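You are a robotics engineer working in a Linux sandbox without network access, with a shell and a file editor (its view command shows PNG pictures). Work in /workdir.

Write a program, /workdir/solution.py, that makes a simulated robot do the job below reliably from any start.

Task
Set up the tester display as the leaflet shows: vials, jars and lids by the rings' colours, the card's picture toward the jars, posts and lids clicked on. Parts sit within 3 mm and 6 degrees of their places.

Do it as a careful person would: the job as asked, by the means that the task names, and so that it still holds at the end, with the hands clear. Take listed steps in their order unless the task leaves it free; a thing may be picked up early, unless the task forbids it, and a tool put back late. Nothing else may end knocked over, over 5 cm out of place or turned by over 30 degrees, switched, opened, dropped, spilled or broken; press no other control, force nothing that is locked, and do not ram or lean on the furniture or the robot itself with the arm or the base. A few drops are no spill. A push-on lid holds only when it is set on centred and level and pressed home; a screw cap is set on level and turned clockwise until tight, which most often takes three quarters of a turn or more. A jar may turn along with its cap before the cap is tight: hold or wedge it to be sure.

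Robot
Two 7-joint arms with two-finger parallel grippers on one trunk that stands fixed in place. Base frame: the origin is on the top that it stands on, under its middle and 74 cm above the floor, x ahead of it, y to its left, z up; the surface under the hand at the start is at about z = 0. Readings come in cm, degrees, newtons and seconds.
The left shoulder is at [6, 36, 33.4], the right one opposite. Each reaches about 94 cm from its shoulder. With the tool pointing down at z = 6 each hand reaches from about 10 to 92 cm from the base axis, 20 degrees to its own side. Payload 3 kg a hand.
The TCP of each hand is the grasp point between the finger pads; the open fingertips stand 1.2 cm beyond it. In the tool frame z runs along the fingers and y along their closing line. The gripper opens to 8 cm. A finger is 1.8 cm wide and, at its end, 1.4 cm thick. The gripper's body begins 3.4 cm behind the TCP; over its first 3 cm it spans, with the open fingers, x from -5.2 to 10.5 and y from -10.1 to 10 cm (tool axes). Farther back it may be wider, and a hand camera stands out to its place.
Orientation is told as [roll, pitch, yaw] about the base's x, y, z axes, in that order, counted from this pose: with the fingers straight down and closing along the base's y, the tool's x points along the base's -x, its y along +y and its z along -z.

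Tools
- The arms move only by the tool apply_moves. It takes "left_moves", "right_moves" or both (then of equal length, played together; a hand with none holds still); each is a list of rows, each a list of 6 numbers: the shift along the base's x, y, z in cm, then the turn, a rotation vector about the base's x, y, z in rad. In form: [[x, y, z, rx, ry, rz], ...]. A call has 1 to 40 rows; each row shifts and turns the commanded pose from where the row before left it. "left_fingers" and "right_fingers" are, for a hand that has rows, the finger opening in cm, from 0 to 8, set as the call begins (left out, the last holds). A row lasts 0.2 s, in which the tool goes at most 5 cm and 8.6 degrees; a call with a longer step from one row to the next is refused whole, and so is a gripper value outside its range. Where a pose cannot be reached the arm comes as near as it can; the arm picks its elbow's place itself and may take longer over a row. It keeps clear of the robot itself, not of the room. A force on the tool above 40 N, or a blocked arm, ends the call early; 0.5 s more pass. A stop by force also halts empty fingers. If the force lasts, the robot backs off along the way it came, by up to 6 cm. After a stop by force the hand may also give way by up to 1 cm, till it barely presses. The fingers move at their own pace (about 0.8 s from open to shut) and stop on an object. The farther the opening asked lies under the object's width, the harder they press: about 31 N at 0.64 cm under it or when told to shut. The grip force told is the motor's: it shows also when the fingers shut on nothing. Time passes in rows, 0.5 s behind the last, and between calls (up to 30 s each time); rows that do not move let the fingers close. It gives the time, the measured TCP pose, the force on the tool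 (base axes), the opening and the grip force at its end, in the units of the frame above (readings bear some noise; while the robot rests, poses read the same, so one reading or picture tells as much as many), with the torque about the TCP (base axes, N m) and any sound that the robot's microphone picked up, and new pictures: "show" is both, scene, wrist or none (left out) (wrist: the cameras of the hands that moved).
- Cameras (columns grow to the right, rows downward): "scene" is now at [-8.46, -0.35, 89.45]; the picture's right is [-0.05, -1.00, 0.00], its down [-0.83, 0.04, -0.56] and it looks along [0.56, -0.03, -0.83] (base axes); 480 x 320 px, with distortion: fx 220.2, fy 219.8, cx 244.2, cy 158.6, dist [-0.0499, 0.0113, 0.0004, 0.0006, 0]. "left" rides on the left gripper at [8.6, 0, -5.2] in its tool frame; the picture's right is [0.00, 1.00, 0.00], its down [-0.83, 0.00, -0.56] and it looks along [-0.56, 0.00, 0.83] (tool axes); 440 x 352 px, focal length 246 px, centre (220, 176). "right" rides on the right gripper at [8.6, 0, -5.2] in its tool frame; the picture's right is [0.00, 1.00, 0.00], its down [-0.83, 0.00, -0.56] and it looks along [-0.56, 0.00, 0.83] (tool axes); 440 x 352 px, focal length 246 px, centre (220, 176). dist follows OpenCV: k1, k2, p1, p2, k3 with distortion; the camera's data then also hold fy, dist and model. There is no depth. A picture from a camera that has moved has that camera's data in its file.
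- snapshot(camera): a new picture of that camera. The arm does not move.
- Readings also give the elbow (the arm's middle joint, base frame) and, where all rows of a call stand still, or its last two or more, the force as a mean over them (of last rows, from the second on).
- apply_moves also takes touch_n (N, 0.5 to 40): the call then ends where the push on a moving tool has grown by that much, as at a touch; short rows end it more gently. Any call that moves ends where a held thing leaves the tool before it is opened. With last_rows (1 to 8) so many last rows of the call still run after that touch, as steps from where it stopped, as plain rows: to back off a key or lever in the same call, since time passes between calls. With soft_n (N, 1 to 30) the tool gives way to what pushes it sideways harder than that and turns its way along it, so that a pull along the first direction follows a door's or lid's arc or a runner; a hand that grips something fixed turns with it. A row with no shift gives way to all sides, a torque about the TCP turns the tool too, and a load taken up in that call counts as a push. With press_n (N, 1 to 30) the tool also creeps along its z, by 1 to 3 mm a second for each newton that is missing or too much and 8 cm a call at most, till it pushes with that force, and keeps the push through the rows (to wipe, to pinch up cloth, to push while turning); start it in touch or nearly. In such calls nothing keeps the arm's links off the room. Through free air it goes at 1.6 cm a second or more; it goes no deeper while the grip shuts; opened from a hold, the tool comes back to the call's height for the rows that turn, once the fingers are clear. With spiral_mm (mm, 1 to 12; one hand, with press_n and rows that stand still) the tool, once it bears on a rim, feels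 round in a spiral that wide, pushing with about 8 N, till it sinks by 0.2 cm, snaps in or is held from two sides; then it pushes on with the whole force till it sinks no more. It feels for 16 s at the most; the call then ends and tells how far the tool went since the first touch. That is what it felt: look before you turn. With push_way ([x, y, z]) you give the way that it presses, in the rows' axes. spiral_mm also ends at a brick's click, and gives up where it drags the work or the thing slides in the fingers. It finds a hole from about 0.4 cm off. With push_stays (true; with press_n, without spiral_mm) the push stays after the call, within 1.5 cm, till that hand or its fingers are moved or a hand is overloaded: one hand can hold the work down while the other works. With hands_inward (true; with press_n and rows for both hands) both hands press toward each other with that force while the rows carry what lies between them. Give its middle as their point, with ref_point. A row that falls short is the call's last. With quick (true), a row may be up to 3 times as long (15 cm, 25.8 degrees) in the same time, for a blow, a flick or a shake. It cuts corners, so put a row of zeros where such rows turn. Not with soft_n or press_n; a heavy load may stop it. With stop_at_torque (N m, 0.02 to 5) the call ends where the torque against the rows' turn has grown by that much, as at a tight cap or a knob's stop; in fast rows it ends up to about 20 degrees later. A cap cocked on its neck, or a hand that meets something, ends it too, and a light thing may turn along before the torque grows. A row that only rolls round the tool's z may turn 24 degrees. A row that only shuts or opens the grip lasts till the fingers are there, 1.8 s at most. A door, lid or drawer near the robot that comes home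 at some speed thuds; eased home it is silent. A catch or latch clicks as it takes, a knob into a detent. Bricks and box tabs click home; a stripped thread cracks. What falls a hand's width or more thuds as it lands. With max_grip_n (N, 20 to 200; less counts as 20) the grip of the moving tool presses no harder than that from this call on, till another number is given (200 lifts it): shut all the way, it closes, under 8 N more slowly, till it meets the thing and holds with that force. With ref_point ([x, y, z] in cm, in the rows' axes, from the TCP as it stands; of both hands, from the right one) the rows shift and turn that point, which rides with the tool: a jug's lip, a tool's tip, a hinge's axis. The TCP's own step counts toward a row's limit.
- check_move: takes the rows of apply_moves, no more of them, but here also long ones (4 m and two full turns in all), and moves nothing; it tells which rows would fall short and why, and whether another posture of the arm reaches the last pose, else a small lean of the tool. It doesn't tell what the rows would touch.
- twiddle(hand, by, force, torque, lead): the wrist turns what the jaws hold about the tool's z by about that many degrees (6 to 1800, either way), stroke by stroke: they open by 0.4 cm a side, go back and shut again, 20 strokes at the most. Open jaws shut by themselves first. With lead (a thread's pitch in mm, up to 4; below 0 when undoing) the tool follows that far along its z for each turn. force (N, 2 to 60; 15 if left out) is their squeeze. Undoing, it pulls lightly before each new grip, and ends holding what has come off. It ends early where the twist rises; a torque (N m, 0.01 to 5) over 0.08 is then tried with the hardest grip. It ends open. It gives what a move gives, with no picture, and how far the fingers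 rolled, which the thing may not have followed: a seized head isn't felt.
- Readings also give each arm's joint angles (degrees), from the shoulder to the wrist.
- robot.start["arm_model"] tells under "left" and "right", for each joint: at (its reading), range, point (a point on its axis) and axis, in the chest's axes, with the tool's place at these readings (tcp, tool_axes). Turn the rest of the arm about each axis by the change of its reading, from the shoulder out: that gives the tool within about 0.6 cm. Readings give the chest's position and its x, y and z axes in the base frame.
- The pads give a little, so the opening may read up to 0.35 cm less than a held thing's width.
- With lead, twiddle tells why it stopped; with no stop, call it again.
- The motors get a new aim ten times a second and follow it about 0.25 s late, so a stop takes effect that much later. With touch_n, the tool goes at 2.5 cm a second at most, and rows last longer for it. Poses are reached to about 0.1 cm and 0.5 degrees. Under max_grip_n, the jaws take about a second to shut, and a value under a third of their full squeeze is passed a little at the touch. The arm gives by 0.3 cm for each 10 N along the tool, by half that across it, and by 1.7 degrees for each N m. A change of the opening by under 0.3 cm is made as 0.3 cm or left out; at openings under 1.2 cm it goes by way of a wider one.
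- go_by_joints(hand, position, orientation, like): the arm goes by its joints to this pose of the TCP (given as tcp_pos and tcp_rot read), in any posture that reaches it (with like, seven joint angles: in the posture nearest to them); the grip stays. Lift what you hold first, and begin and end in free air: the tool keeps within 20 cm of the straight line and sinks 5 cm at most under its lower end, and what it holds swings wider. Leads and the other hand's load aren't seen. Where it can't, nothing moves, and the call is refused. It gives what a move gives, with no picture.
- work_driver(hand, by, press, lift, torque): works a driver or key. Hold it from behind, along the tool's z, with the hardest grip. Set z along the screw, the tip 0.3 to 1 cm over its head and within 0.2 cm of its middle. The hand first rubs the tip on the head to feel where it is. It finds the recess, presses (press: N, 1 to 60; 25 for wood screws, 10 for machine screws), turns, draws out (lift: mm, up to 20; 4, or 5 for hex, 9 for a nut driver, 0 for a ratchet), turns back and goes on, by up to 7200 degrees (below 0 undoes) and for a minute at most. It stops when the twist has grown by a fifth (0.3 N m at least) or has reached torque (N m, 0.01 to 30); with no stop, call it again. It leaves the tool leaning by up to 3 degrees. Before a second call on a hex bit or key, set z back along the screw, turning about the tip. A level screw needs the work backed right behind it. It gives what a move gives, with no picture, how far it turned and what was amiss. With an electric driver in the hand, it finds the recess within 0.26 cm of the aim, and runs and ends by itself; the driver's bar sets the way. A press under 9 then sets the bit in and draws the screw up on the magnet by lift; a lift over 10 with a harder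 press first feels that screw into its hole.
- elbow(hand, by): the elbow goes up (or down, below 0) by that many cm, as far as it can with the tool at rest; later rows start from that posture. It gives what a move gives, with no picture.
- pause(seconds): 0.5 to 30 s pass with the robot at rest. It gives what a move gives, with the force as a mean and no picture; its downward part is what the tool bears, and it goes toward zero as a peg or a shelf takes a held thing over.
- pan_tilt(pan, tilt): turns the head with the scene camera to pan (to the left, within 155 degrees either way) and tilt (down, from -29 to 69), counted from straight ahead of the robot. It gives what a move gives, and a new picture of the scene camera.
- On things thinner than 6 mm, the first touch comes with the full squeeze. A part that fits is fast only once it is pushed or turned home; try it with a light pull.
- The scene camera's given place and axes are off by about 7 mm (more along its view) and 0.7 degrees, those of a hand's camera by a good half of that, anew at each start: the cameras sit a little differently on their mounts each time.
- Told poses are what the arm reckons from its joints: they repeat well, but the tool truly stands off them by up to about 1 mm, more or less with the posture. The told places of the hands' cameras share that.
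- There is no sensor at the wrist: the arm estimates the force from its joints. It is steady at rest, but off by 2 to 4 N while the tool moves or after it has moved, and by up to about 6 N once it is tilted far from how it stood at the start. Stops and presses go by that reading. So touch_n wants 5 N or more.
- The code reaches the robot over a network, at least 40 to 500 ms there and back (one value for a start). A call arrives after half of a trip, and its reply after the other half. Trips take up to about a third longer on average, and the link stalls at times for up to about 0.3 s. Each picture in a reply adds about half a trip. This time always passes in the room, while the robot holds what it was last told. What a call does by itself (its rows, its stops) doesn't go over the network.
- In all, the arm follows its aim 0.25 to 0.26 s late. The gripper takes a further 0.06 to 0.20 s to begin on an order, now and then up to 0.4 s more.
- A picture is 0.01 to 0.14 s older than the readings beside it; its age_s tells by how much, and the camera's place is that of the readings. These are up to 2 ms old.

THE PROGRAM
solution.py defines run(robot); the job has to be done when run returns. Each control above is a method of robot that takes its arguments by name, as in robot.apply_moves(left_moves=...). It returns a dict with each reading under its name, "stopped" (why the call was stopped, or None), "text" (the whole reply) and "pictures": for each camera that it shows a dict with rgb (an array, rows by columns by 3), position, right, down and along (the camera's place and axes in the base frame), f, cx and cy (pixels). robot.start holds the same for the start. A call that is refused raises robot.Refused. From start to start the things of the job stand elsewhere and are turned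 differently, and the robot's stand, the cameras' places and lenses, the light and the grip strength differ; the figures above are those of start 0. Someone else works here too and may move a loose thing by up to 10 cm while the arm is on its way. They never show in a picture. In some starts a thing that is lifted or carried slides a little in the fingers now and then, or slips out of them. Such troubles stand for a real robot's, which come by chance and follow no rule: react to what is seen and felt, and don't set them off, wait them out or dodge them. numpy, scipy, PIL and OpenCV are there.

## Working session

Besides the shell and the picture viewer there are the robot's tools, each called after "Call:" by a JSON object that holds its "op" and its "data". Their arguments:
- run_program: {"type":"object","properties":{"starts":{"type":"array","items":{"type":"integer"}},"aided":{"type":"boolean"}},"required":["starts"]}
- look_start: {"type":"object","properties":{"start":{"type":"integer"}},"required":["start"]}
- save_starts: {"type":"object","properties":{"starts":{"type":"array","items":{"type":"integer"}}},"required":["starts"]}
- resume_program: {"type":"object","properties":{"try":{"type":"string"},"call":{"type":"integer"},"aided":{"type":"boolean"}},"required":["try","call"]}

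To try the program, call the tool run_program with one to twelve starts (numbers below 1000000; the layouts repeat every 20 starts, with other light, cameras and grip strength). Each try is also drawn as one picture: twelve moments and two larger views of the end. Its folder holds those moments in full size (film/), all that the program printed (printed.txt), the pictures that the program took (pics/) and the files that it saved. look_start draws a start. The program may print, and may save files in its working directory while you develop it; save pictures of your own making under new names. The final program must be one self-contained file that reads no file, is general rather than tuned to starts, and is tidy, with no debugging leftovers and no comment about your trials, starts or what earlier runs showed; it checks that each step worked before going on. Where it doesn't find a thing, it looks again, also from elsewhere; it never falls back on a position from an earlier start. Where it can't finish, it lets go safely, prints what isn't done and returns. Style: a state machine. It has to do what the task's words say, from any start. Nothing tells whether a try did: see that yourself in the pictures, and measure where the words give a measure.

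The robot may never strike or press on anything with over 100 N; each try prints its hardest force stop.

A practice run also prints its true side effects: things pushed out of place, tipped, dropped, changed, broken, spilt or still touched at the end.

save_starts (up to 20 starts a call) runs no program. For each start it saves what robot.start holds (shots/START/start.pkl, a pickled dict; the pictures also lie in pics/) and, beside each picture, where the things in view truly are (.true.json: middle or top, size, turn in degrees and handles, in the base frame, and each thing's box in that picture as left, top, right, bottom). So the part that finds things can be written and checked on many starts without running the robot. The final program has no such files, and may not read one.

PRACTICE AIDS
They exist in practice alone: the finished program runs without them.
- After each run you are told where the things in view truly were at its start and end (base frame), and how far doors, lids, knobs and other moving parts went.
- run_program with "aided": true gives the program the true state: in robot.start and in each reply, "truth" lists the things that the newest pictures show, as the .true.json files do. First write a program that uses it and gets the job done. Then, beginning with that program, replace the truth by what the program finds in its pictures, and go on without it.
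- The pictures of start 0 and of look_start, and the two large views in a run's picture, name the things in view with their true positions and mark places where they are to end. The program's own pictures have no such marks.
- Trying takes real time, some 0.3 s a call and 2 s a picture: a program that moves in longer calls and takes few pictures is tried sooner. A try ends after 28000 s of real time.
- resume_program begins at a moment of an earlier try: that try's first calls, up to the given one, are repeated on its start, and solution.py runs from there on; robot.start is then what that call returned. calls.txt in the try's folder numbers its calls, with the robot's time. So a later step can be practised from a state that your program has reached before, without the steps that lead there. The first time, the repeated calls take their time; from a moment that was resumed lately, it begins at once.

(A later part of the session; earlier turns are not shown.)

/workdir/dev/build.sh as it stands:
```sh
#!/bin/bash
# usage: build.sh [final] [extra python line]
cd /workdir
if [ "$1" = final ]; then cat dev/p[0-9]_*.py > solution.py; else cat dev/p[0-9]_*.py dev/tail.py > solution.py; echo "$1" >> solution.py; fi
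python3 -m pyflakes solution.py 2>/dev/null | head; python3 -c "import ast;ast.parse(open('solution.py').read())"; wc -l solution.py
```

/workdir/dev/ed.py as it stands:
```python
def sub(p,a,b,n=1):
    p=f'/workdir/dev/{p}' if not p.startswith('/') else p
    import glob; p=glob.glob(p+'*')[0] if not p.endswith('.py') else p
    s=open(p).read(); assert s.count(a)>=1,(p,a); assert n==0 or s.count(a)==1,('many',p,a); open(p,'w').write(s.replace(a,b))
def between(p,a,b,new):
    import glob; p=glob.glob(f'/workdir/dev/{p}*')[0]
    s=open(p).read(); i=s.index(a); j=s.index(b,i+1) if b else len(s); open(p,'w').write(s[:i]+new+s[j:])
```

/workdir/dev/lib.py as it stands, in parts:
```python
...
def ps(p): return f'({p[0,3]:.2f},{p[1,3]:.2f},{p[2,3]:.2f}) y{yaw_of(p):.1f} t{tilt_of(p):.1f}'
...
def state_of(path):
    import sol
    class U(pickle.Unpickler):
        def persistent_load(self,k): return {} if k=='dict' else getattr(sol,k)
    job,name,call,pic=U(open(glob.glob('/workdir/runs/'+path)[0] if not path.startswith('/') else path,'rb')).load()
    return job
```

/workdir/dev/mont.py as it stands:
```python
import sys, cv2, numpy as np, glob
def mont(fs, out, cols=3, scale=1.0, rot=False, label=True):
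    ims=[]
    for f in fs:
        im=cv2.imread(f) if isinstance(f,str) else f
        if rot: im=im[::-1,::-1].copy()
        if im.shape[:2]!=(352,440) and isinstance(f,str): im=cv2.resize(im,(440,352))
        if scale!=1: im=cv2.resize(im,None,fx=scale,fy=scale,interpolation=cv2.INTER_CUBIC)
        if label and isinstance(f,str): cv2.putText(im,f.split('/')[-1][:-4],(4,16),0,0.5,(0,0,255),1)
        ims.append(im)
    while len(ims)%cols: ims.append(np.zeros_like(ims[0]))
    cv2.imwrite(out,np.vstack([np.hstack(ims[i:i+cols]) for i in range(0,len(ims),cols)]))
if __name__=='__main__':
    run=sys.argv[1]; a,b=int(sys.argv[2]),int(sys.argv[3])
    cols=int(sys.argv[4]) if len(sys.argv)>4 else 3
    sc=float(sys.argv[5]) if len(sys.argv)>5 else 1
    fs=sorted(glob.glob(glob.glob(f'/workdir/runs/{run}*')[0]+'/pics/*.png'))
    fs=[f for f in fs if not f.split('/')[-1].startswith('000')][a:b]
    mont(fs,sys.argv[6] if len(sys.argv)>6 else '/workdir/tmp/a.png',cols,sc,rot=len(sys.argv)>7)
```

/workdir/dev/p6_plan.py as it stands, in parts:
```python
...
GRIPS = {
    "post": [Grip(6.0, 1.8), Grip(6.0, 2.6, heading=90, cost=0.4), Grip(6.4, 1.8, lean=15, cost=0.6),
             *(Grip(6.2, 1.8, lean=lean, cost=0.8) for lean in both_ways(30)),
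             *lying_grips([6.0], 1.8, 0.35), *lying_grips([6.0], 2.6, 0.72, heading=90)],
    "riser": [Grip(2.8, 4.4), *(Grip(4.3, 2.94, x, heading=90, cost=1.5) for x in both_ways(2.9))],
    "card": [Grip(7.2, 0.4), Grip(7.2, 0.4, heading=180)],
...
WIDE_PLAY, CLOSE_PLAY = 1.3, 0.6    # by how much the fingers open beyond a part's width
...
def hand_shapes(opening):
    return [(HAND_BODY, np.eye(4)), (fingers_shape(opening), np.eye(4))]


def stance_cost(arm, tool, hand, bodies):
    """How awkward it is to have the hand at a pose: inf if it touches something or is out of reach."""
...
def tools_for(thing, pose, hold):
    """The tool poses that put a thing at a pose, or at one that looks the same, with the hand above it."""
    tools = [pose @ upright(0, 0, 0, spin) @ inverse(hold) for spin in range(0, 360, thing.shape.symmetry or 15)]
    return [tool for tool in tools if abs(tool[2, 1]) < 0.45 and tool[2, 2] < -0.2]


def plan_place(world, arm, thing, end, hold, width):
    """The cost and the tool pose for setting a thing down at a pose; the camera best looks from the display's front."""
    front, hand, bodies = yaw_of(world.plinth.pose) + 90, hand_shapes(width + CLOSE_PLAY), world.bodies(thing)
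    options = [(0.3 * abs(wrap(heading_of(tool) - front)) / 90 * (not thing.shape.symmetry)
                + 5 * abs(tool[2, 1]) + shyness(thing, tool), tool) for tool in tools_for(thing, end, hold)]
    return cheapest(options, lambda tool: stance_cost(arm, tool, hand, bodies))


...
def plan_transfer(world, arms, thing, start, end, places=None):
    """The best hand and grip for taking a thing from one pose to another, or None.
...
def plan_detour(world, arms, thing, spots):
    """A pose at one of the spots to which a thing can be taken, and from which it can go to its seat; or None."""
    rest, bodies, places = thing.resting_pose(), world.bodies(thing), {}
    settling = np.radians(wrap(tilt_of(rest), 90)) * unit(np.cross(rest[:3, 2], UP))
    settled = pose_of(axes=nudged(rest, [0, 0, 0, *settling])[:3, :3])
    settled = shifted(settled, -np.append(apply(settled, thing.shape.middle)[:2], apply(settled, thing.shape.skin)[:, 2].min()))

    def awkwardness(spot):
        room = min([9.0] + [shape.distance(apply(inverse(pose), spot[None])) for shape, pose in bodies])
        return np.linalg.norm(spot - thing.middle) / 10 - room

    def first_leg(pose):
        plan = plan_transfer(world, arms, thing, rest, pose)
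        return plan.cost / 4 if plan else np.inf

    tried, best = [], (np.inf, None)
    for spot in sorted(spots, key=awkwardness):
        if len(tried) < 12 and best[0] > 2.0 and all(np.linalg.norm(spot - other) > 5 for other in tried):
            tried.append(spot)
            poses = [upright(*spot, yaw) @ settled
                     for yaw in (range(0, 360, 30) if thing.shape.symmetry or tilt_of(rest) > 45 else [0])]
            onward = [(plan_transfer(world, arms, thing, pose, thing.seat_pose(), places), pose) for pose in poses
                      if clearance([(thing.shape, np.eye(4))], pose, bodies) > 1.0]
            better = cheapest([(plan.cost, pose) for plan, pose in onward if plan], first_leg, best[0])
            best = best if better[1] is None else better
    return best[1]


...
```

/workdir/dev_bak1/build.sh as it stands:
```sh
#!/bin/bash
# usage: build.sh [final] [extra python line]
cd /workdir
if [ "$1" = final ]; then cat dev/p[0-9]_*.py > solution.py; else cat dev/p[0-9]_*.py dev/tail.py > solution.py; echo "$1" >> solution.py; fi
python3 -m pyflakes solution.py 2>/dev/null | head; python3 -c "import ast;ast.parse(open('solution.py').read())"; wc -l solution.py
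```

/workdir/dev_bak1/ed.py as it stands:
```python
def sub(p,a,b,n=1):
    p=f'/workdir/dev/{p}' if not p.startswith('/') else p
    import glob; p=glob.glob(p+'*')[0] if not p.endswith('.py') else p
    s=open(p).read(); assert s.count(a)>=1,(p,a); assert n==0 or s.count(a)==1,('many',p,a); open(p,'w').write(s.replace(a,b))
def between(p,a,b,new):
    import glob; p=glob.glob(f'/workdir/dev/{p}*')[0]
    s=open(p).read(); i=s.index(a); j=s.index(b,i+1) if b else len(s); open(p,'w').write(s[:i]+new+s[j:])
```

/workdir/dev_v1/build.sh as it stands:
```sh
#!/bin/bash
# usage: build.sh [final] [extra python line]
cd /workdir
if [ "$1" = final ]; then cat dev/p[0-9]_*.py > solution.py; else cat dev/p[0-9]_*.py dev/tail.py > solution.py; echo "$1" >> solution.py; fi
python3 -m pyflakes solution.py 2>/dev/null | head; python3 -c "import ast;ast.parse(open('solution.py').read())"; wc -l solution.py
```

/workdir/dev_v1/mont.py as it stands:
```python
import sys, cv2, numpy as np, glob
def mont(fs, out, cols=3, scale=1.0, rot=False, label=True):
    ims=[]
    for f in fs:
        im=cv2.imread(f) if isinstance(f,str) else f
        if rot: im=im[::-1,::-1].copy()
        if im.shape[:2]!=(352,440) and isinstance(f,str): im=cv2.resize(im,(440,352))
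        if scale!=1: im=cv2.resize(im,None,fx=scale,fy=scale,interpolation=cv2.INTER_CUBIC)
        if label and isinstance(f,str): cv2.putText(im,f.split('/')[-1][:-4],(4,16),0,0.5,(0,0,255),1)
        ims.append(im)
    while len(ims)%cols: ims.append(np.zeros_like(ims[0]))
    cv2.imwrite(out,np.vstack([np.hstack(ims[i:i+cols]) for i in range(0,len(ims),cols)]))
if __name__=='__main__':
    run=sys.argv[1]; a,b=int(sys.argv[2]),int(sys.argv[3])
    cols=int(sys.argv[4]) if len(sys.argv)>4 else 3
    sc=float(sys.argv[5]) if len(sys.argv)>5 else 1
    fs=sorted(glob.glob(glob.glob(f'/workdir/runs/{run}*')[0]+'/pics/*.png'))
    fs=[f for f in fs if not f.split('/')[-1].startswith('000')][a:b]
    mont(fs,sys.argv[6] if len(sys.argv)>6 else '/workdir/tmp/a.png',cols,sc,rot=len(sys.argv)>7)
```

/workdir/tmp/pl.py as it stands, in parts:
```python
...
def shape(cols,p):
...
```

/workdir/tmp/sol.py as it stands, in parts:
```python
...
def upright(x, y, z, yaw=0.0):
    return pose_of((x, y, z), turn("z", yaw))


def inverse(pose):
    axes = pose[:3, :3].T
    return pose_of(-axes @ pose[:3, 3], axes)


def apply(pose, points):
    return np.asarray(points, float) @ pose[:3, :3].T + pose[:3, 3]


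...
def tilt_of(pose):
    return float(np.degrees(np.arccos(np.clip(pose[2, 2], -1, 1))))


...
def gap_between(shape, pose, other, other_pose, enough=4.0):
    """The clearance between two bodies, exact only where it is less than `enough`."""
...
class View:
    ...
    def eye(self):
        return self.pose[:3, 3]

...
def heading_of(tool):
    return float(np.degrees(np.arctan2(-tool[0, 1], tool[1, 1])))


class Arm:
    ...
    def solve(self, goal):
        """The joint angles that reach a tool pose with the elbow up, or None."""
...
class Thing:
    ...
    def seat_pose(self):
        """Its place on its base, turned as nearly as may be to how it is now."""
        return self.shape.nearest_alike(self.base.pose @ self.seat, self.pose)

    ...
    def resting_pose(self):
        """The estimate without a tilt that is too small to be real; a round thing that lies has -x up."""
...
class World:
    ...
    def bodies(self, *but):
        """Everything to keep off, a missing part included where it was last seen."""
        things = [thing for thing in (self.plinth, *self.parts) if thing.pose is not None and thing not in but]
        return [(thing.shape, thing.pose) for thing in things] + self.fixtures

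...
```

```bash
cd /workdir/dev; cat > d13.py <<'EOF'
from lib import *
job=state_of('026_start27/state_0318.pkl')
w=job.world; part=[p for p in w.parts if p.kind=='post' and not p.placed][0]
rest=part.resting_pose(); print(ps(rest), part.middle, rest)
part.shunned=()
for g in GRIPS['post']:
    for tool in tools_for(part,rest,inverse(g.pose)):
        for arm in job.arms:
            hand=hand_shapes(g.width+CLOSE_PLAY)
            gaps=[(round(gap_between(s,tool@h,*b,2.0),2),i,j) for j,(s,h) in enumerate(hand) for i,b in enumerate(w.bodies(part))]
            print(arm.name,g.heading,g.lean, round(heading_of(tool)), tool[:3,3], round(tool[2,1],2), round(stance_cost(arm,tool,hand,w.bodies(part)),2), min(gaps), [round(apply(tool, s.skin)[:, 2].min(),2) for s,_ in hand], arm.solve(tool) is not None, round(plan_place(w,arm,part,part.seat_pose(),inverse(g.pose),g.width)[0],2))
for i,b in enumerate(w.bodies(part)): print(i, ps(b[1]), b[0].half)
EOF
python3 d13.py
```

```text
(42.45,24.55,1.80) y-93.3 t90.4 [40.72 20.94  1.77] [[-0.   -0.9  -0.43 42.45]
 [-0.01  0.43 -0.9  24.55]
 [ 1.    0.   -0.01  1.8 ]
 [ 0.    0.    0.    1.  ]]
left 0.0 15 -116 [39.69 18.78  1.76] -0.0 inf (np.float64(-2.01), 0, 0) [np.float64(-4.3), np.float64(0.58)] True 0.0
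right 0.0 15 -116 [39.69 18.78  1.76] -0.0 inf (np.float64(-2.01), 0, 0) [np.float64(-4.3), np.float64(0.58)] False 0.0
left 0.0 -30 64 [39.78 18.96  1.76] 0.0 inf (np.float64(-0.47), 0, 0) [np.float64(-5.9), np.float64(0.38)] True 0.0
right 0.0 -30 64 [39.78 18.96  1.76] 0.0 inf (np.float64(-0.47), 0, 0) [np.float64(-5.9), np.float64(0.38)] False 0.0
left 0.0 30 -116 [39.78 18.96  1.76] -0.0 inf (np.float64(-0.47), 0, 0) [np.float64(-0.87), np.float64(0.38)] True 0.97
right 0.0 30 -116 [39.78 18.96  1.76] -0.0 inf (np.float64(-0.47), 0, 0) [np.float64(-0.87), np.float64(0.38)] False inf
left 0 48 -116 [39.86 19.13  2.11] -0.0 0.02 (np.float64(1.48), 26, 0) [np.float64(1.67), np.float64(0.61)] True inf
right 0 48 -116 [39.86 19.13  2.11] -0.0 inf (np.float64(1.48), 26, 0) [np.float64(1.67), np.float64(0.61)] False inf
left 0 -70 64 [39.86 19.13  2.11] 0.0 inf (2.0, 0, 0) [np.float64(2.15), np.float64(0.66)] False inf
right 0 -70 64 [39.86 19.13  2.11] 0.0 0.0 (2.0, 0, 0) [np.float64(2.15), np.float64(0.66)] True inf
left 0 43 -116 [39.86 19.13  2.11] -0.0 0.07 (np.float64(1.08), 26, 0) [np.float64(1.09), np.float64(0.63)] True inf
right 0 43 -116 [39.86 19.13  2.11] -0.0 inf (np.float64(1.08), 26, 0) [np.float64(1.09), np.float64(0.63)] False inf
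left 0 -76 64 [39.86 19.13  2.11] 0.0 inf (2.0, 0, 0) [np.float64(3.4), np.float64(0.72)] False inf
right 0 -76 64 [39.86 19.13  2.11] 0.0 0.0 (2.0, 0, 0) [np.float64(3.4), np.float64(0.72)] True inf
left 0 55 -116 [39.86 19.13  2.11] -0.0 0.05 (np.float64(1.81), 26, 0) [np.float64(2.49), np.float64(0.6)] True inf
right 0 55 -116 [39.86 19.13  2.11] -0.0 0.44 (np.float64(1.81), 26, 0) [np.float64(2.49), np.float64(0.6)] True inf
left 0 90 -116 [39.86 19.13  2.11] -0.0 0.31 (2.0, 0, 0) [np.float64(5.67), np.float64(0.9)] True inf
right 0 90 -116 [39.86 19.13  2.11] -0.0 0.05 (2.0, 0, 0) [np.float64(5.67), np.float64(0.9)] True inf
left 0 -90 64 [39.86 19.13  2.11] 0.0 0.31 (2.0, 0, 0) [np.float64(5.67), np.float64(0.9)] True inf
right 0 -90 64 [39.86 19.13  2.11] 0.0 0.0 (2.0, 0, 0) [np.float64(5.67), np.float64(0.9)] True inf
0 (52.74,0.12,-0.02) y-166.5 t0.1 [12.2   8.8   1.07]
1 (61.20,-5.16,1.37) y-166.5 t0.1 [1.3 0.9 4. ]
2 (42.64,-34.40,0.78) y95.7 t0.3 [10.8  2.2  2. ]
3 (36.25,-32.40,0.61) y90.0 t0.0 [10.   0.2  4.2]
4 (53.85,-28.39,0.64) y-1.4 t0.4 [1.12 1.12 3.14]
5 (67.63,-35.46,0.18) y4.6 t0.8 [1.12 1.12 3.14]
6 (58.54,-26.31,0.77) y1.4 t0.8 [1.12 1.12 3.14]
7 (54.55,-34.57,0.65) y2.6 t0.4 [1.12 1.12 3.14]
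8 (68.57,16.47,0.13) y6.1 t0.6 [1.89 1.9  1.55]
9 (59.03,27.79,0.54) y15.4 t0.1 [1.89 1.9  1.55]
10 (52.05,20.50,0.58) y-10.8 t0.4 [1.89 1.9  1.55]
11 (50.01,28.22,0.63) y11.7 t0.5 [1.89 1.9  1.55]
12 (46.59,33.28,0.61) y-87.6 t0.4 [1.89 1.9  0.66]
13 (34.07,0.49,0.07) y-137.2 t0.2 [1.89 1.9  0.66]
14 (59.25,20.86,0.58) y-115.3 t1.1 [1.89 1.9  0.66]
15 (34.33,-6.83,0.05) y-129.6 t0.2 [1.89 1.9  0.66]
16 (6.00,36.00,0.00) y0.0 t0.0 [12.  12.  21.5]
17 (5.98,-36.00,0.00) y0.0 t0.0 [12.  12.  21.5]
18 (0.00,0.00,0.00) y0.0 t0.0 [ 8.25  6.5  35.  ]
19 (30.00,-60.00,0.00) y0.0 t0.0 [2.99 3.   3.5 ]
20 (30.00,-55.00,0.00) y0.0 t0.0 [2.99 3.   3.5 ]
21 (30.00,-50.00,0.00) y0.0 t0.0 [2.99 3.   3.5 ]
22 (35.00,-60.00,0.00) y0.0 t0.0 [2.99 3.   3.5 ]
23 (35.00,-55.00,0.00) y0.0 t0.0 [2.99 3.   3.5 ]
24 (35.00,-50.00,0.00) y0.0 t0.0 [2.99 3.   3.5 ]
25 (35.00,-45.00,0.00) y0.0 t0.0 [2.99 3.   3.5 ]
26 (27.55,4.92,0.50) y85.3 t0.6 [20.8   9.5  13.04]
```

View /workdir/runs/026_start27/film.png

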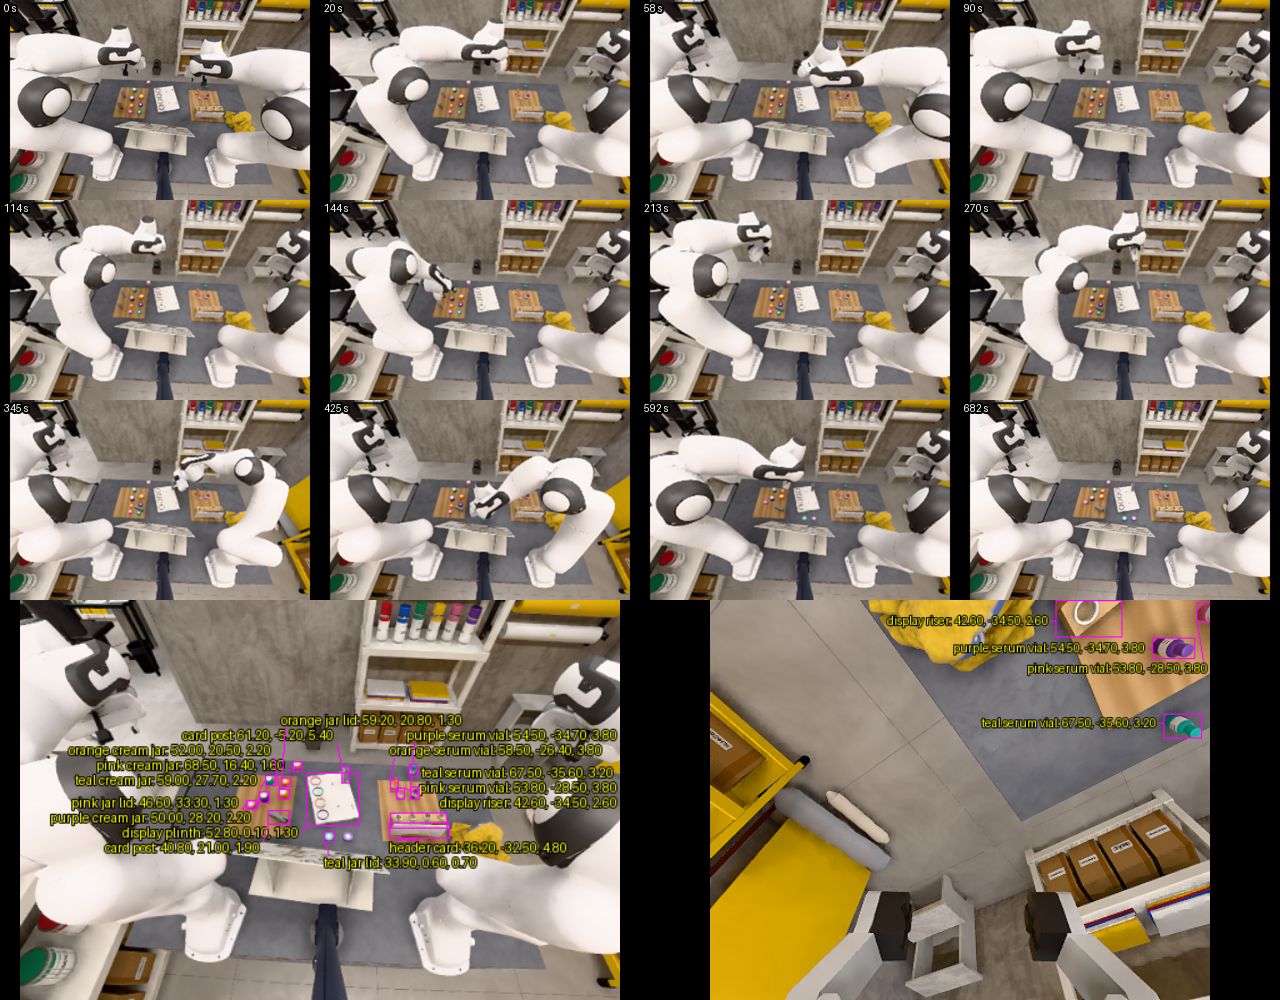

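```bash
cd /workdir/dev; python3 - <<'EOF'
from ed import *
sub('p6','''            poses = [upright(*spot, yaw) @ settled
                     for yaw in (range(0, 360, 30) if thing.shape.symmetry or tilt_of(rest) > 45 else [0])]
''','''            poses = [upright(*spot, yaw) @ stance for stance in ([np.eye(4), settled] if lies else [settled])
                     for yaw in (range(0, 360, 30) if thing.shape.symmetry or lies else [0])]
''')
sub('p6','''    rest, bodies, places = thing.resting_pose(), world.bodies(thing), {}
    settling''','''    rest, bodies, places = thing.resting_pose(), world.bodies(thing), {}
    lies = tilt_of(rest) > 45
    settling''')
sub('p6','''"""A pose at one of the spots to which a thing can be taken, and from which it can go to its seat; or None."""''',
 '''"""A pose at one of the spots, stood up if need be, from which a thing can go on to its seat; or None."""''')
EOF
cat > d14.py <<'EOF'
from lib import *
job=state_of('026_start27/state_0318.pkl')
w=job.world; part=[p for p in w.parts if p.kind=='post' and not p.placed][0]
spots=[np.array([x,y,.0]) for x,y in ((40,10),(45,12),(50,38),(62,35),(38,-8),(60,10),(40,30))]
t=time.time(); p=plan_detour(w,job.arms,part,spots); print(p is not None and ps(p), time.time()-t)
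pl=plan_transfer(w,job.arms,part,part.resting_pose(),p); print(pl.arm.name,pl.grip,heading_of(pl.pick),heading_of(pl.place),pl.cost)
EOF
python3 d14.py; cat p5_world.py
```

```text
(40.00,30.00,0.00) y-120.0 t0.0 2.3362064361572266
left Grip(z=6.0, width=1.8, x=0, heading=0, lean=43, aside=0.35, cost=1.2) -115.52517839060779 -120.00000000000001 4.495712931502958


# ------------------------------------------------------------------------------------ world

WORK_RADIUS = 55.0                  # the parts lie within this distance of the plinth
LOOSE = covariance_of((0.8, 0.8, 0.4, 3, 3, 8))
IN_HOLDER = covariance_of((0.8, 0.8, 0.06, 0.3, 0.3, 6))
STANDING = covariance_of((0.5, 0.5, 0.08, 0.2, 0.2, 2))
SEATED = covariance_of((0.15, 0.15, 0.04, 0.3, 0.3, 1))
CERTAIN, SURE, LIKELY = 0.8, 0.6, 0.45      # scores that end a search, that make a find, and that bear out a guess


@dataclass(eq=False)
class Thing:
    kind: str
    shape: Shape
    colour: str = None
    base: "Thing" = None            # what it is to be set on
    seat: np.ndarray = None         # its place there, in the base's frame
    pose: np.ndarray = None
    doubt: np.ndarray = None        # the pose's covariance, in the thing's own axes
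    score: float = 0.0              # of the match that found it; 0 while it is missing
    placed: bool = False
    clicked: bool = False
    dropped: bool = False
    tries: int = 0
    shunned: tuple = ()             # tool poses at which a step with it went wrong

    def __str__(self):
        return f"{self.colour} {self.kind}" if self.colour else self.kind

    @property
    def middle(self):
        return apply(self.pose, self.shape.middle)

    @property
    def looseness(self):
        """How far from a guess, and from its way of resting, the thing may be found."""
        return {"plinth": STANDING, "card": IN_HOLDER}.get(self.kind, LOOSE)

    def seat_pose(self):
        """Its place on its base, turned as nearly as may be to how it is now."""
        return self.shape.nearest_alike(self.base.pose @ self.seat, self.pose)

    def is_seated(self, pose):
        """Whether the thing sits in its place when it is at that pose. A click has proved the last millimetres."""
        twist = twist_between(self.shape.nearest_alike(self.base.pose @ self.seat, pose), pose)
        errors = np.linalg.norm(twist[:2]) / 0.3, abs(twist[2]) / 0.3, np.degrees(np.linalg.norm(twist[3:])) / 5
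        return max(errors) < (4 if self.clicked else 1)

    def believe(self, pose, covariance):
        frame = np.kron(np.eye(2), pose[:3, :3])
        self.pose, self.doubt = pose, frame.T @ covariance @ frame

    def observe(self, match):
        """Blends a match into the estimate, or starts afresh from it where the two disagree."""
        pose, covariance = match.pose, match.covariance
        if self.score:
            frame = np.kron(np.eye(2), self.pose[:3, :3])
            known = frame @ self.doubt @ frame.T
            twist, weight = twist_between(self.pose, pose), np.linalg.inv(known + covariance)
            if twist @ weight @ twist < 25:
                pose, covariance = nudged(self.pose, known @ weight @ twist), known - known @ weight @ known
        self.believe(pose, covariance)
        self.score = max(self.score, match.score)

    def resting_pose(self):
        """The estimate without a tilt that is too small to be real; a round thing that lies has -x up."""
        pose, axis = self.pose, self.pose[:3, 2]
        if tilt_of(pose) < 45 and np.linalg.norm(axis[:2]) * self.shape.radius < 0.15:
            pose = pose_of(axes=turn("z", yaw_of(pose)))
        elif tilt_of(pose) >= 45 and not self.shape.symmetry:
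            pose = pose_of(axes=turn("z", np.degrees(np.arctan2(axis[1], axis[0]))) @ turn("y", tilt_of(pose)))
        return pose_of(self.middle - pose[:3, :3] @ self.shape.middle, pose[:3, :3])


def rests_of(thing):
    """The ways in which a thing may rest on the table or a board, the usual one first."""
    tilts = [0]
    if thing.kind == "vial" or (thing.kind in ("post", "jar") and thing.tries):
        tilts += [90]
    if thing.dropped:
        tilts += [25, 65]
    axes = [turn(axis, tilt) for tilt in tilts for axis in ("yx" if tilt and thing.shape.symmetry else "y")]
    return [pose_of((0, 0, BOARD_TOP / 2 - (thing.shape.skin @ each[2]).min()), each) for each in axes]


def shows_picture(view, pose):
    """Whether the card's picture is on its side of -y; None if the view is too flat to tell."""
    eye = apply(inverse(pose), view.eye)
    x, z = np.meshgrid(np.linspace(-8.5, 8.5, 18), np.linspace(3.2, 7.6, 6))
    points = np.column_stack([x.ravel(), np.full(x.size, 0.2 * np.sign(eye[1])), z.ravel()])
    pixels = view.project(apply(pose, points))
    clear = view.inside(pixels) & (view.meets(apply(pose, points), view.blockers)[0] > 0)
    if abs(unit(eye - points.mean(axis=0))[1]) < 0.25 or clear.mean() < 0.5:
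        return None
    return bool((view.channels_at(pixels[clear])[:, CHANNELS.index("teal")].mean() > 0.2) == (eye[1] < 0))


def slot_at_foot(view, pose, before):
    """Whether a lying post is the other way round: by its dark slot, or else by its pose before."""
    toward = unit(apply(inverse(pose), view.eye) - (0, 0, 4))
    y, z = np.meshgrid(np.linspace(-0.5, 0.5, 11), (6.7, 7.1, 7.5, 1.3, 0.9, 0.5))
    side = apply(pose, np.stack([0 * y + 1.3 * np.sign(toward[0]), y, z], axis=-1))
    top, foot = view.channels_at(view.project(side))[..., CHANNELS.index("light")].min(axis=1).reshape(2, 3).mean(axis=1)
    if abs(toward[0]) > 0.35 and abs(top - foot) > 0.2:
        return foot < top
    return before is not None and pose[:3, 2] @ before[:3, 2] < 0


class World:
    """What is known to be on the table."""

    def __init__(self, fixtures):
        self.plinth = Thing("plinth", plinth_shape(COLOURS))
        self.parts, self.fixtures = [], list(fixtures)
        self.footing = [(0.0, 0.0)]         # points that are known to be on the table

    def list_parts(self, ring_colours):
        """The parts and their places, in the leaflet's order."""
        plinth = self.plinth
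        riser = Thing("riser", riser_shape(), None, plinth, upright(0, RISER_ROW, PLINTH_TOP))
        columns = list(zip(ring_colours, COLUMNS))
        jars = [Thing("jar", jar_shape(colour), colour, plinth, upright(x, RING_ROW, PLINTH_TOP)) for colour, x in columns]
        self.parts = [
            *(Thing("post", post_shape(), None, plinth, upright(x, POST_ROW, PLINTH_TOP)) for x in both_ways(POST_SPAN)),
            riser,
            Thing("card", card_shape(), None, plinth, upright(0, POST_ROW, PLINTH_TOP + SLOT_FLOOR)),
            *(Thing("vial", vial_shape(colour), colour, riser, upright(x, 0, RISER_TOP)) for colour, x in columns),
            *jars,
            *(Thing("lid", lid_shape(jar.colour), jar.colour, jar, upright(0, 0, JAR_SHOULDER)) for jar in jars)]

    def bodies(self, *but):
        """Everything to keep off, a missing part included where it was last seen."""
        things = [thing for thing in (self.plinth, *self.parts) if thing.pose is not None and thing not in but]
        return [(thing.shape, thing.pose) for thing in things] + self.fixtures

    def carry_along(self, base, pose):
        """Gives a thing a new pose, and moves what is set on it likewise."""
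        for part in self.parts:
            if part.placed and part.base is base:
                self.carry_along(part, pose @ inverse(base.pose) @ part.pose)
        base.pose = pose

    def match(self, view, thing, doubt=None, quick=False):
        pose = upright(*thing.pose[:2, 3], 0, yaw_of(thing.pose)) if thing is self.plinth else thing.pose
        doubt = thing.looseness if doubt is None else doubt
        return (fit if quick else best_fit)(view, thing.shape, pose, doubt, self.bodies(thing))

    def find(self, view, thing, middle, radius):
        """The best match for a thing in a region, unless a surer find stands there already."""
        best, others = Match(np.eye(4)), self.bodies(thing)
        for poses in self.guesses(view, thing, middle, radius):
            for pose in poses:
                match = fit(view, thing.shape, pose, thing.looseness, others, reaches=(7, 4, 3, 2, 1.5))
                if thing.dropped and (15 < tilt_of(match.pose) < 75 or apply(match.pose, thing.shape.skin)[:, 2].min() > 2.0):
                    match.painted *= 0.85       # it is less likely to lean, or to lie on top of something
                if match.score > max(best.score, SURE) and self.has_room(thing, match):
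                    best = match
            if best.score > CERTAIN:
                break
        if thing.kind == "post" and tilt_of(best.pose) > 45 and slot_at_foot(view, best.pose, thing.pose):
            best.pose = best.pose @ pose_of(2 * thing.shape.middle, turn("y", 180))
        return best

    def guesses(self, view, thing, middle, radius):
        """Poses to try, for one way of resting after another. Only a dropped part can lie on the display."""
        known = [] if thing.pose is None else [thing.pose, thing.seat_pose()] if thing.dropped else [thing.pose]
        if thing.kind in RIMS:
            places = search_rims(view, RIMS[thing.kind], BOARD_TOP + 2 * thing.shape.half[2], middle, radius)
            yield known + [upright(x, y, BOARD_TOP, yaw + flip) for x, y, yaw in places for flip in range(0, thing.shape.symmetry, 180)]
        elif thing is self.plinth:
            yield [pose @ upright(0, 0, 0, flip) for pose in search(view, thing.shape.core, np.eye(4), middle, radius) for flip in (0, 180)]
        else:
            for rest in rests_of(thing):
                poses = search(view, thing.shape, rest, middle, radius, thing.colour)
                yield known + [self.on_top(view, thing, pose) if thing.dropped else pose for pose in poses]
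                known = []

    def on_top(self, view, thing, pose):
        """A pose moved toward the eye until it rests on the display and not within it."""
        toward = view.eye - apply(pose, thing.shape.middle)
        while pose[2, 3] < view.eye[2] / 2 and self.sinks_in(thing, pose, 0.1):
            pose = shifted(pose, 0.25 * toward / toward[2])
        return pose

    def sinks_in(self, thing, pose, depth):
        display = [other for other in (self.plinth, *self.parts) if other is self.plinth or other.placed]
        return any(gap_between(thing.shape, pose, other.shape.core if thing.dropped else other.shape, other.pose, 0.0) < -depth
                   for other in display if other is not thing)

    def rivals(self, thing, pose):
        """The loose parts that are thought to stand where a thing is seen."""
        return [other for other in self.parts if other is not thing and other.score and not other.placed
                and (gap_between(thing.shape, pose, other.shape, other.pose, 0.0) < -0.35
                     or np.linalg.norm(apply(pose, thing.shape.middle) - other.middle) < 1.5)]

    def has_room(self, thing, match):
        return ((thing is self.plinth or not self.sinks_in(thing, match.pose, 0.35))
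                and all(rival.score < match.score - 0.1 for rival in self.rivals(thing, match.pose)))

    def adopt(self, thing, match):
        """Takes a find as the thing's new pose; whatever was thought to stand there is missing."""
        for rival in self.rivals(thing, match.pose):
            rival.score = 0.0
        if thing.pose is not None:
            match.pose = thing.shape.nearest_alike(match.pose, thing.pose)
        thing.score = 0.0
        thing.observe(match)

    def discover(self, view, thing, middle, radius, to_beat=0.0):
        match = self.find(view, thing, middle, radius)
        if match.score > to_beat:
            self.adopt(thing, match)
        return match.score > to_beat

    def follow(self, view, thing, careful=False):
        """Brings a loose thing's pose up to date. False if the view should show it and does not."""
        edge_on = thing.kind == "card" and shows_picture(view, thing.pose) is None
        match = self.match(view, thing, SEATED if edge_on else None, quick=not careful)
        if match.in_view < 0.4 or (edge_on and match.quality > LIKELY):
            return True
        if match.quality < (CERTAIN if careful else LIKELY):
            found = self.find(view, thing, thing.middle, 12.0)
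            if found.score > match.score + 0.1:
                self.adopt(thing, found)
                return True
        if match.quality > LIKELY:
            thing.observe(match)
        return match.quality > LIKELY

    def update(self, view, but=None):
        """Follows the loose parts near the camera."""
        for part in self.parts:
            if (part.score and not part.placed and part is not but and np.linalg.norm(part.middle - view.eye) < 48
                    and view.inside(view.project(part.middle))):
                self.follow(view, part)

    def scan(self, view, middle, radius):
        """Searches a region for the missing parts, the large ones first, and for better matches of the others."""
        for _ in range(2):
            wanted = sorted((part for part in self.parts if part.score < 0.88 and not part.placed),
                            key=lambda part: part.colour is not None)
            if not [part for part in wanted if self.discover(view, part, middle, radius, part.score + 0.05)]:
                break

    def places_to_search(self, scene):
        """Spots that together cover the work area, first those that show the most wood and colour."""
        points = grid(self.plinth.middle, WORK_RADIUS, 1.5, 1.5)
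        points = points[scene.inside(scene.project(points))]
        seen = scene.channels_at(scene.project(points))
        weights = 0.03 + seen[:, CHANNELS.index("wood")] + 10 * seen[:, CHANNELS.index("coloured")]
        spots = grid(self.plinth.middle, WORK_RADIUS - 15, 4.0, 1.5)
        cover = ramp(np.linalg.norm(spots[:, None] - points, axis=2), 26, 8)
        for _ in range(10):
            best = (cover @ weights).argmax()
            weights = weights * (1 - cover[best]) ** 2
            yield spots[best]


def bare_spots(view, footing, middle, radius, size):
    """Points on the table or a board around which the view shows nothing but even ground."""
    spots, table = [], cv2.convexHull(np.array(footing, np.float32))
    for spot in grid(middle, radius, 2.5, BOARD_TOP / 2):
        points = grid(spot, size, 0.7, spot[2])
        if (cv2.pointPolygonTest(table, spot[:2].tolist(), False) > 0 and view.inside(view.project(points)).all()
                and (view.meets(points, view.blockers)[0] > 0).all()):
            seen = view.channels_at(view.project(points), blur=1)
            wood, light = seen[:, CHANNELS.index("wood")], seen[:, CHANNELS.index("light")]
            if np.ptp(wood) < 0.6 and np.ptp(light) < 0.7 and seen[:, CHANNELS.index("coloured")].max() < 0.5:
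                spots.append(spot * [1, 1, 2 * (wood.mean() > 0.5)])
    return spots


def clutter_in(scene, middle):
    """The yellow cloth that lies beside the work, as columns to keep off."""
    points = grid(middle, WORK_RADIUS + 10, 1.0, 4.0)
    points = points[scene.inside(scene.project(points))]
    column, row = np.rint(scene.project(points)).astype(int).T
    cells, counts = np.unique(np.round(points[scene.yellow[row, column] > 0.5, :2] / 5), axis=0, return_counts=True)
    return [(Shape([Tube("cloth", 3.0, (0, 7.0))]), upright(*(5 * cell), 0)) for cell in cells[counts > 10]]


def best_match(view, shape, middle, radius):
    """The best match for a large thing that stands on the table."""
    doubt = covariance_of((2, 2, 0.5, 0.7, 0.7, 6))
    matches = [fit(view, shape, pose, doubt, reaches=(9, 6, 4, 3, 2, 1.5))
               for pose in search(view, shape, np.eye(4), middle, radius)]
    return max(matches, key=lambda match: match.score, default=Match(np.eye(4)))


def read_rings(views, poses):
    """The turn (0 or 180) that puts the plinth's rings on its side of -y, and their colours along x."""
    angle = np.linspace(0, 2 * np.pi, 24, endpoint=False)
    circle = np.column_stack([2.13 * np.cos(angle), 2.13 * np.sin(angle), np.full(len(angle), 2.0)])
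    rings = np.array([circle + [x, RING_ROW, 0] for x in COLUMNS])
    readings = []
    for flip in (0, 180):
        shown = 0
        for view, pose in zip(views, poses):
            points = apply(pose @ upright(0, 0, 0, flip), rings)
            shown = shown + view.channels_at(view.project(points))[..., :len(COLOURS)].mean(axis=1) / len(views)
        order = linear_sum_assignment(-shown)
        readings.append((shown[order].mean(), flip, [COLOURS[index] for index in order[1]]))
    strength, flip, colours = max(readings)
    if strength < 0.15:
        raise Trouble("the rings' colours cannot be made out")
    return flip, colours


def calibrate(views, matches):
    """How a hand's camera really sits on its mount, and the pose of the thing that all views show."""
    start = upright(*matches[0].pose[:2, 3], 0, yaw_of(matches[0].pose))
    spreads = np.array([0.6, 0.6, 0.6, *np.radians([0.7] * 3), 9, 9, 0.04, *np.radians([0.1, 0.1, 30])])
    weights = [np.linalg.cholesky(np.linalg.inv(match.covariance)).T for match in matches]

    def residuals(values):
        mount, pose = nudged(np.eye(4), values[:6]), nudged(start, values[6:])
        misses = [weight @ twist_between(match.pose, view.pose @ inverse(view.told @ mount) @ pose)
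                  for view, match, weight in zip(views, matches, weights)]
        return np.concatenate([*misses, values / spreads])

    values = least_squares(residuals, np.zeros(12), x_scale=spreads, loss="soft_l1", f_scale=2.0).x
    return nudged(np.eye(4), values[:6]), nudged(start, values[6:])
```

```bash
cd /workdir/dev; ./build.sh "_STOP = lambda job, name: job.setbacks > 12"
```

```text
2069 solution.py
```

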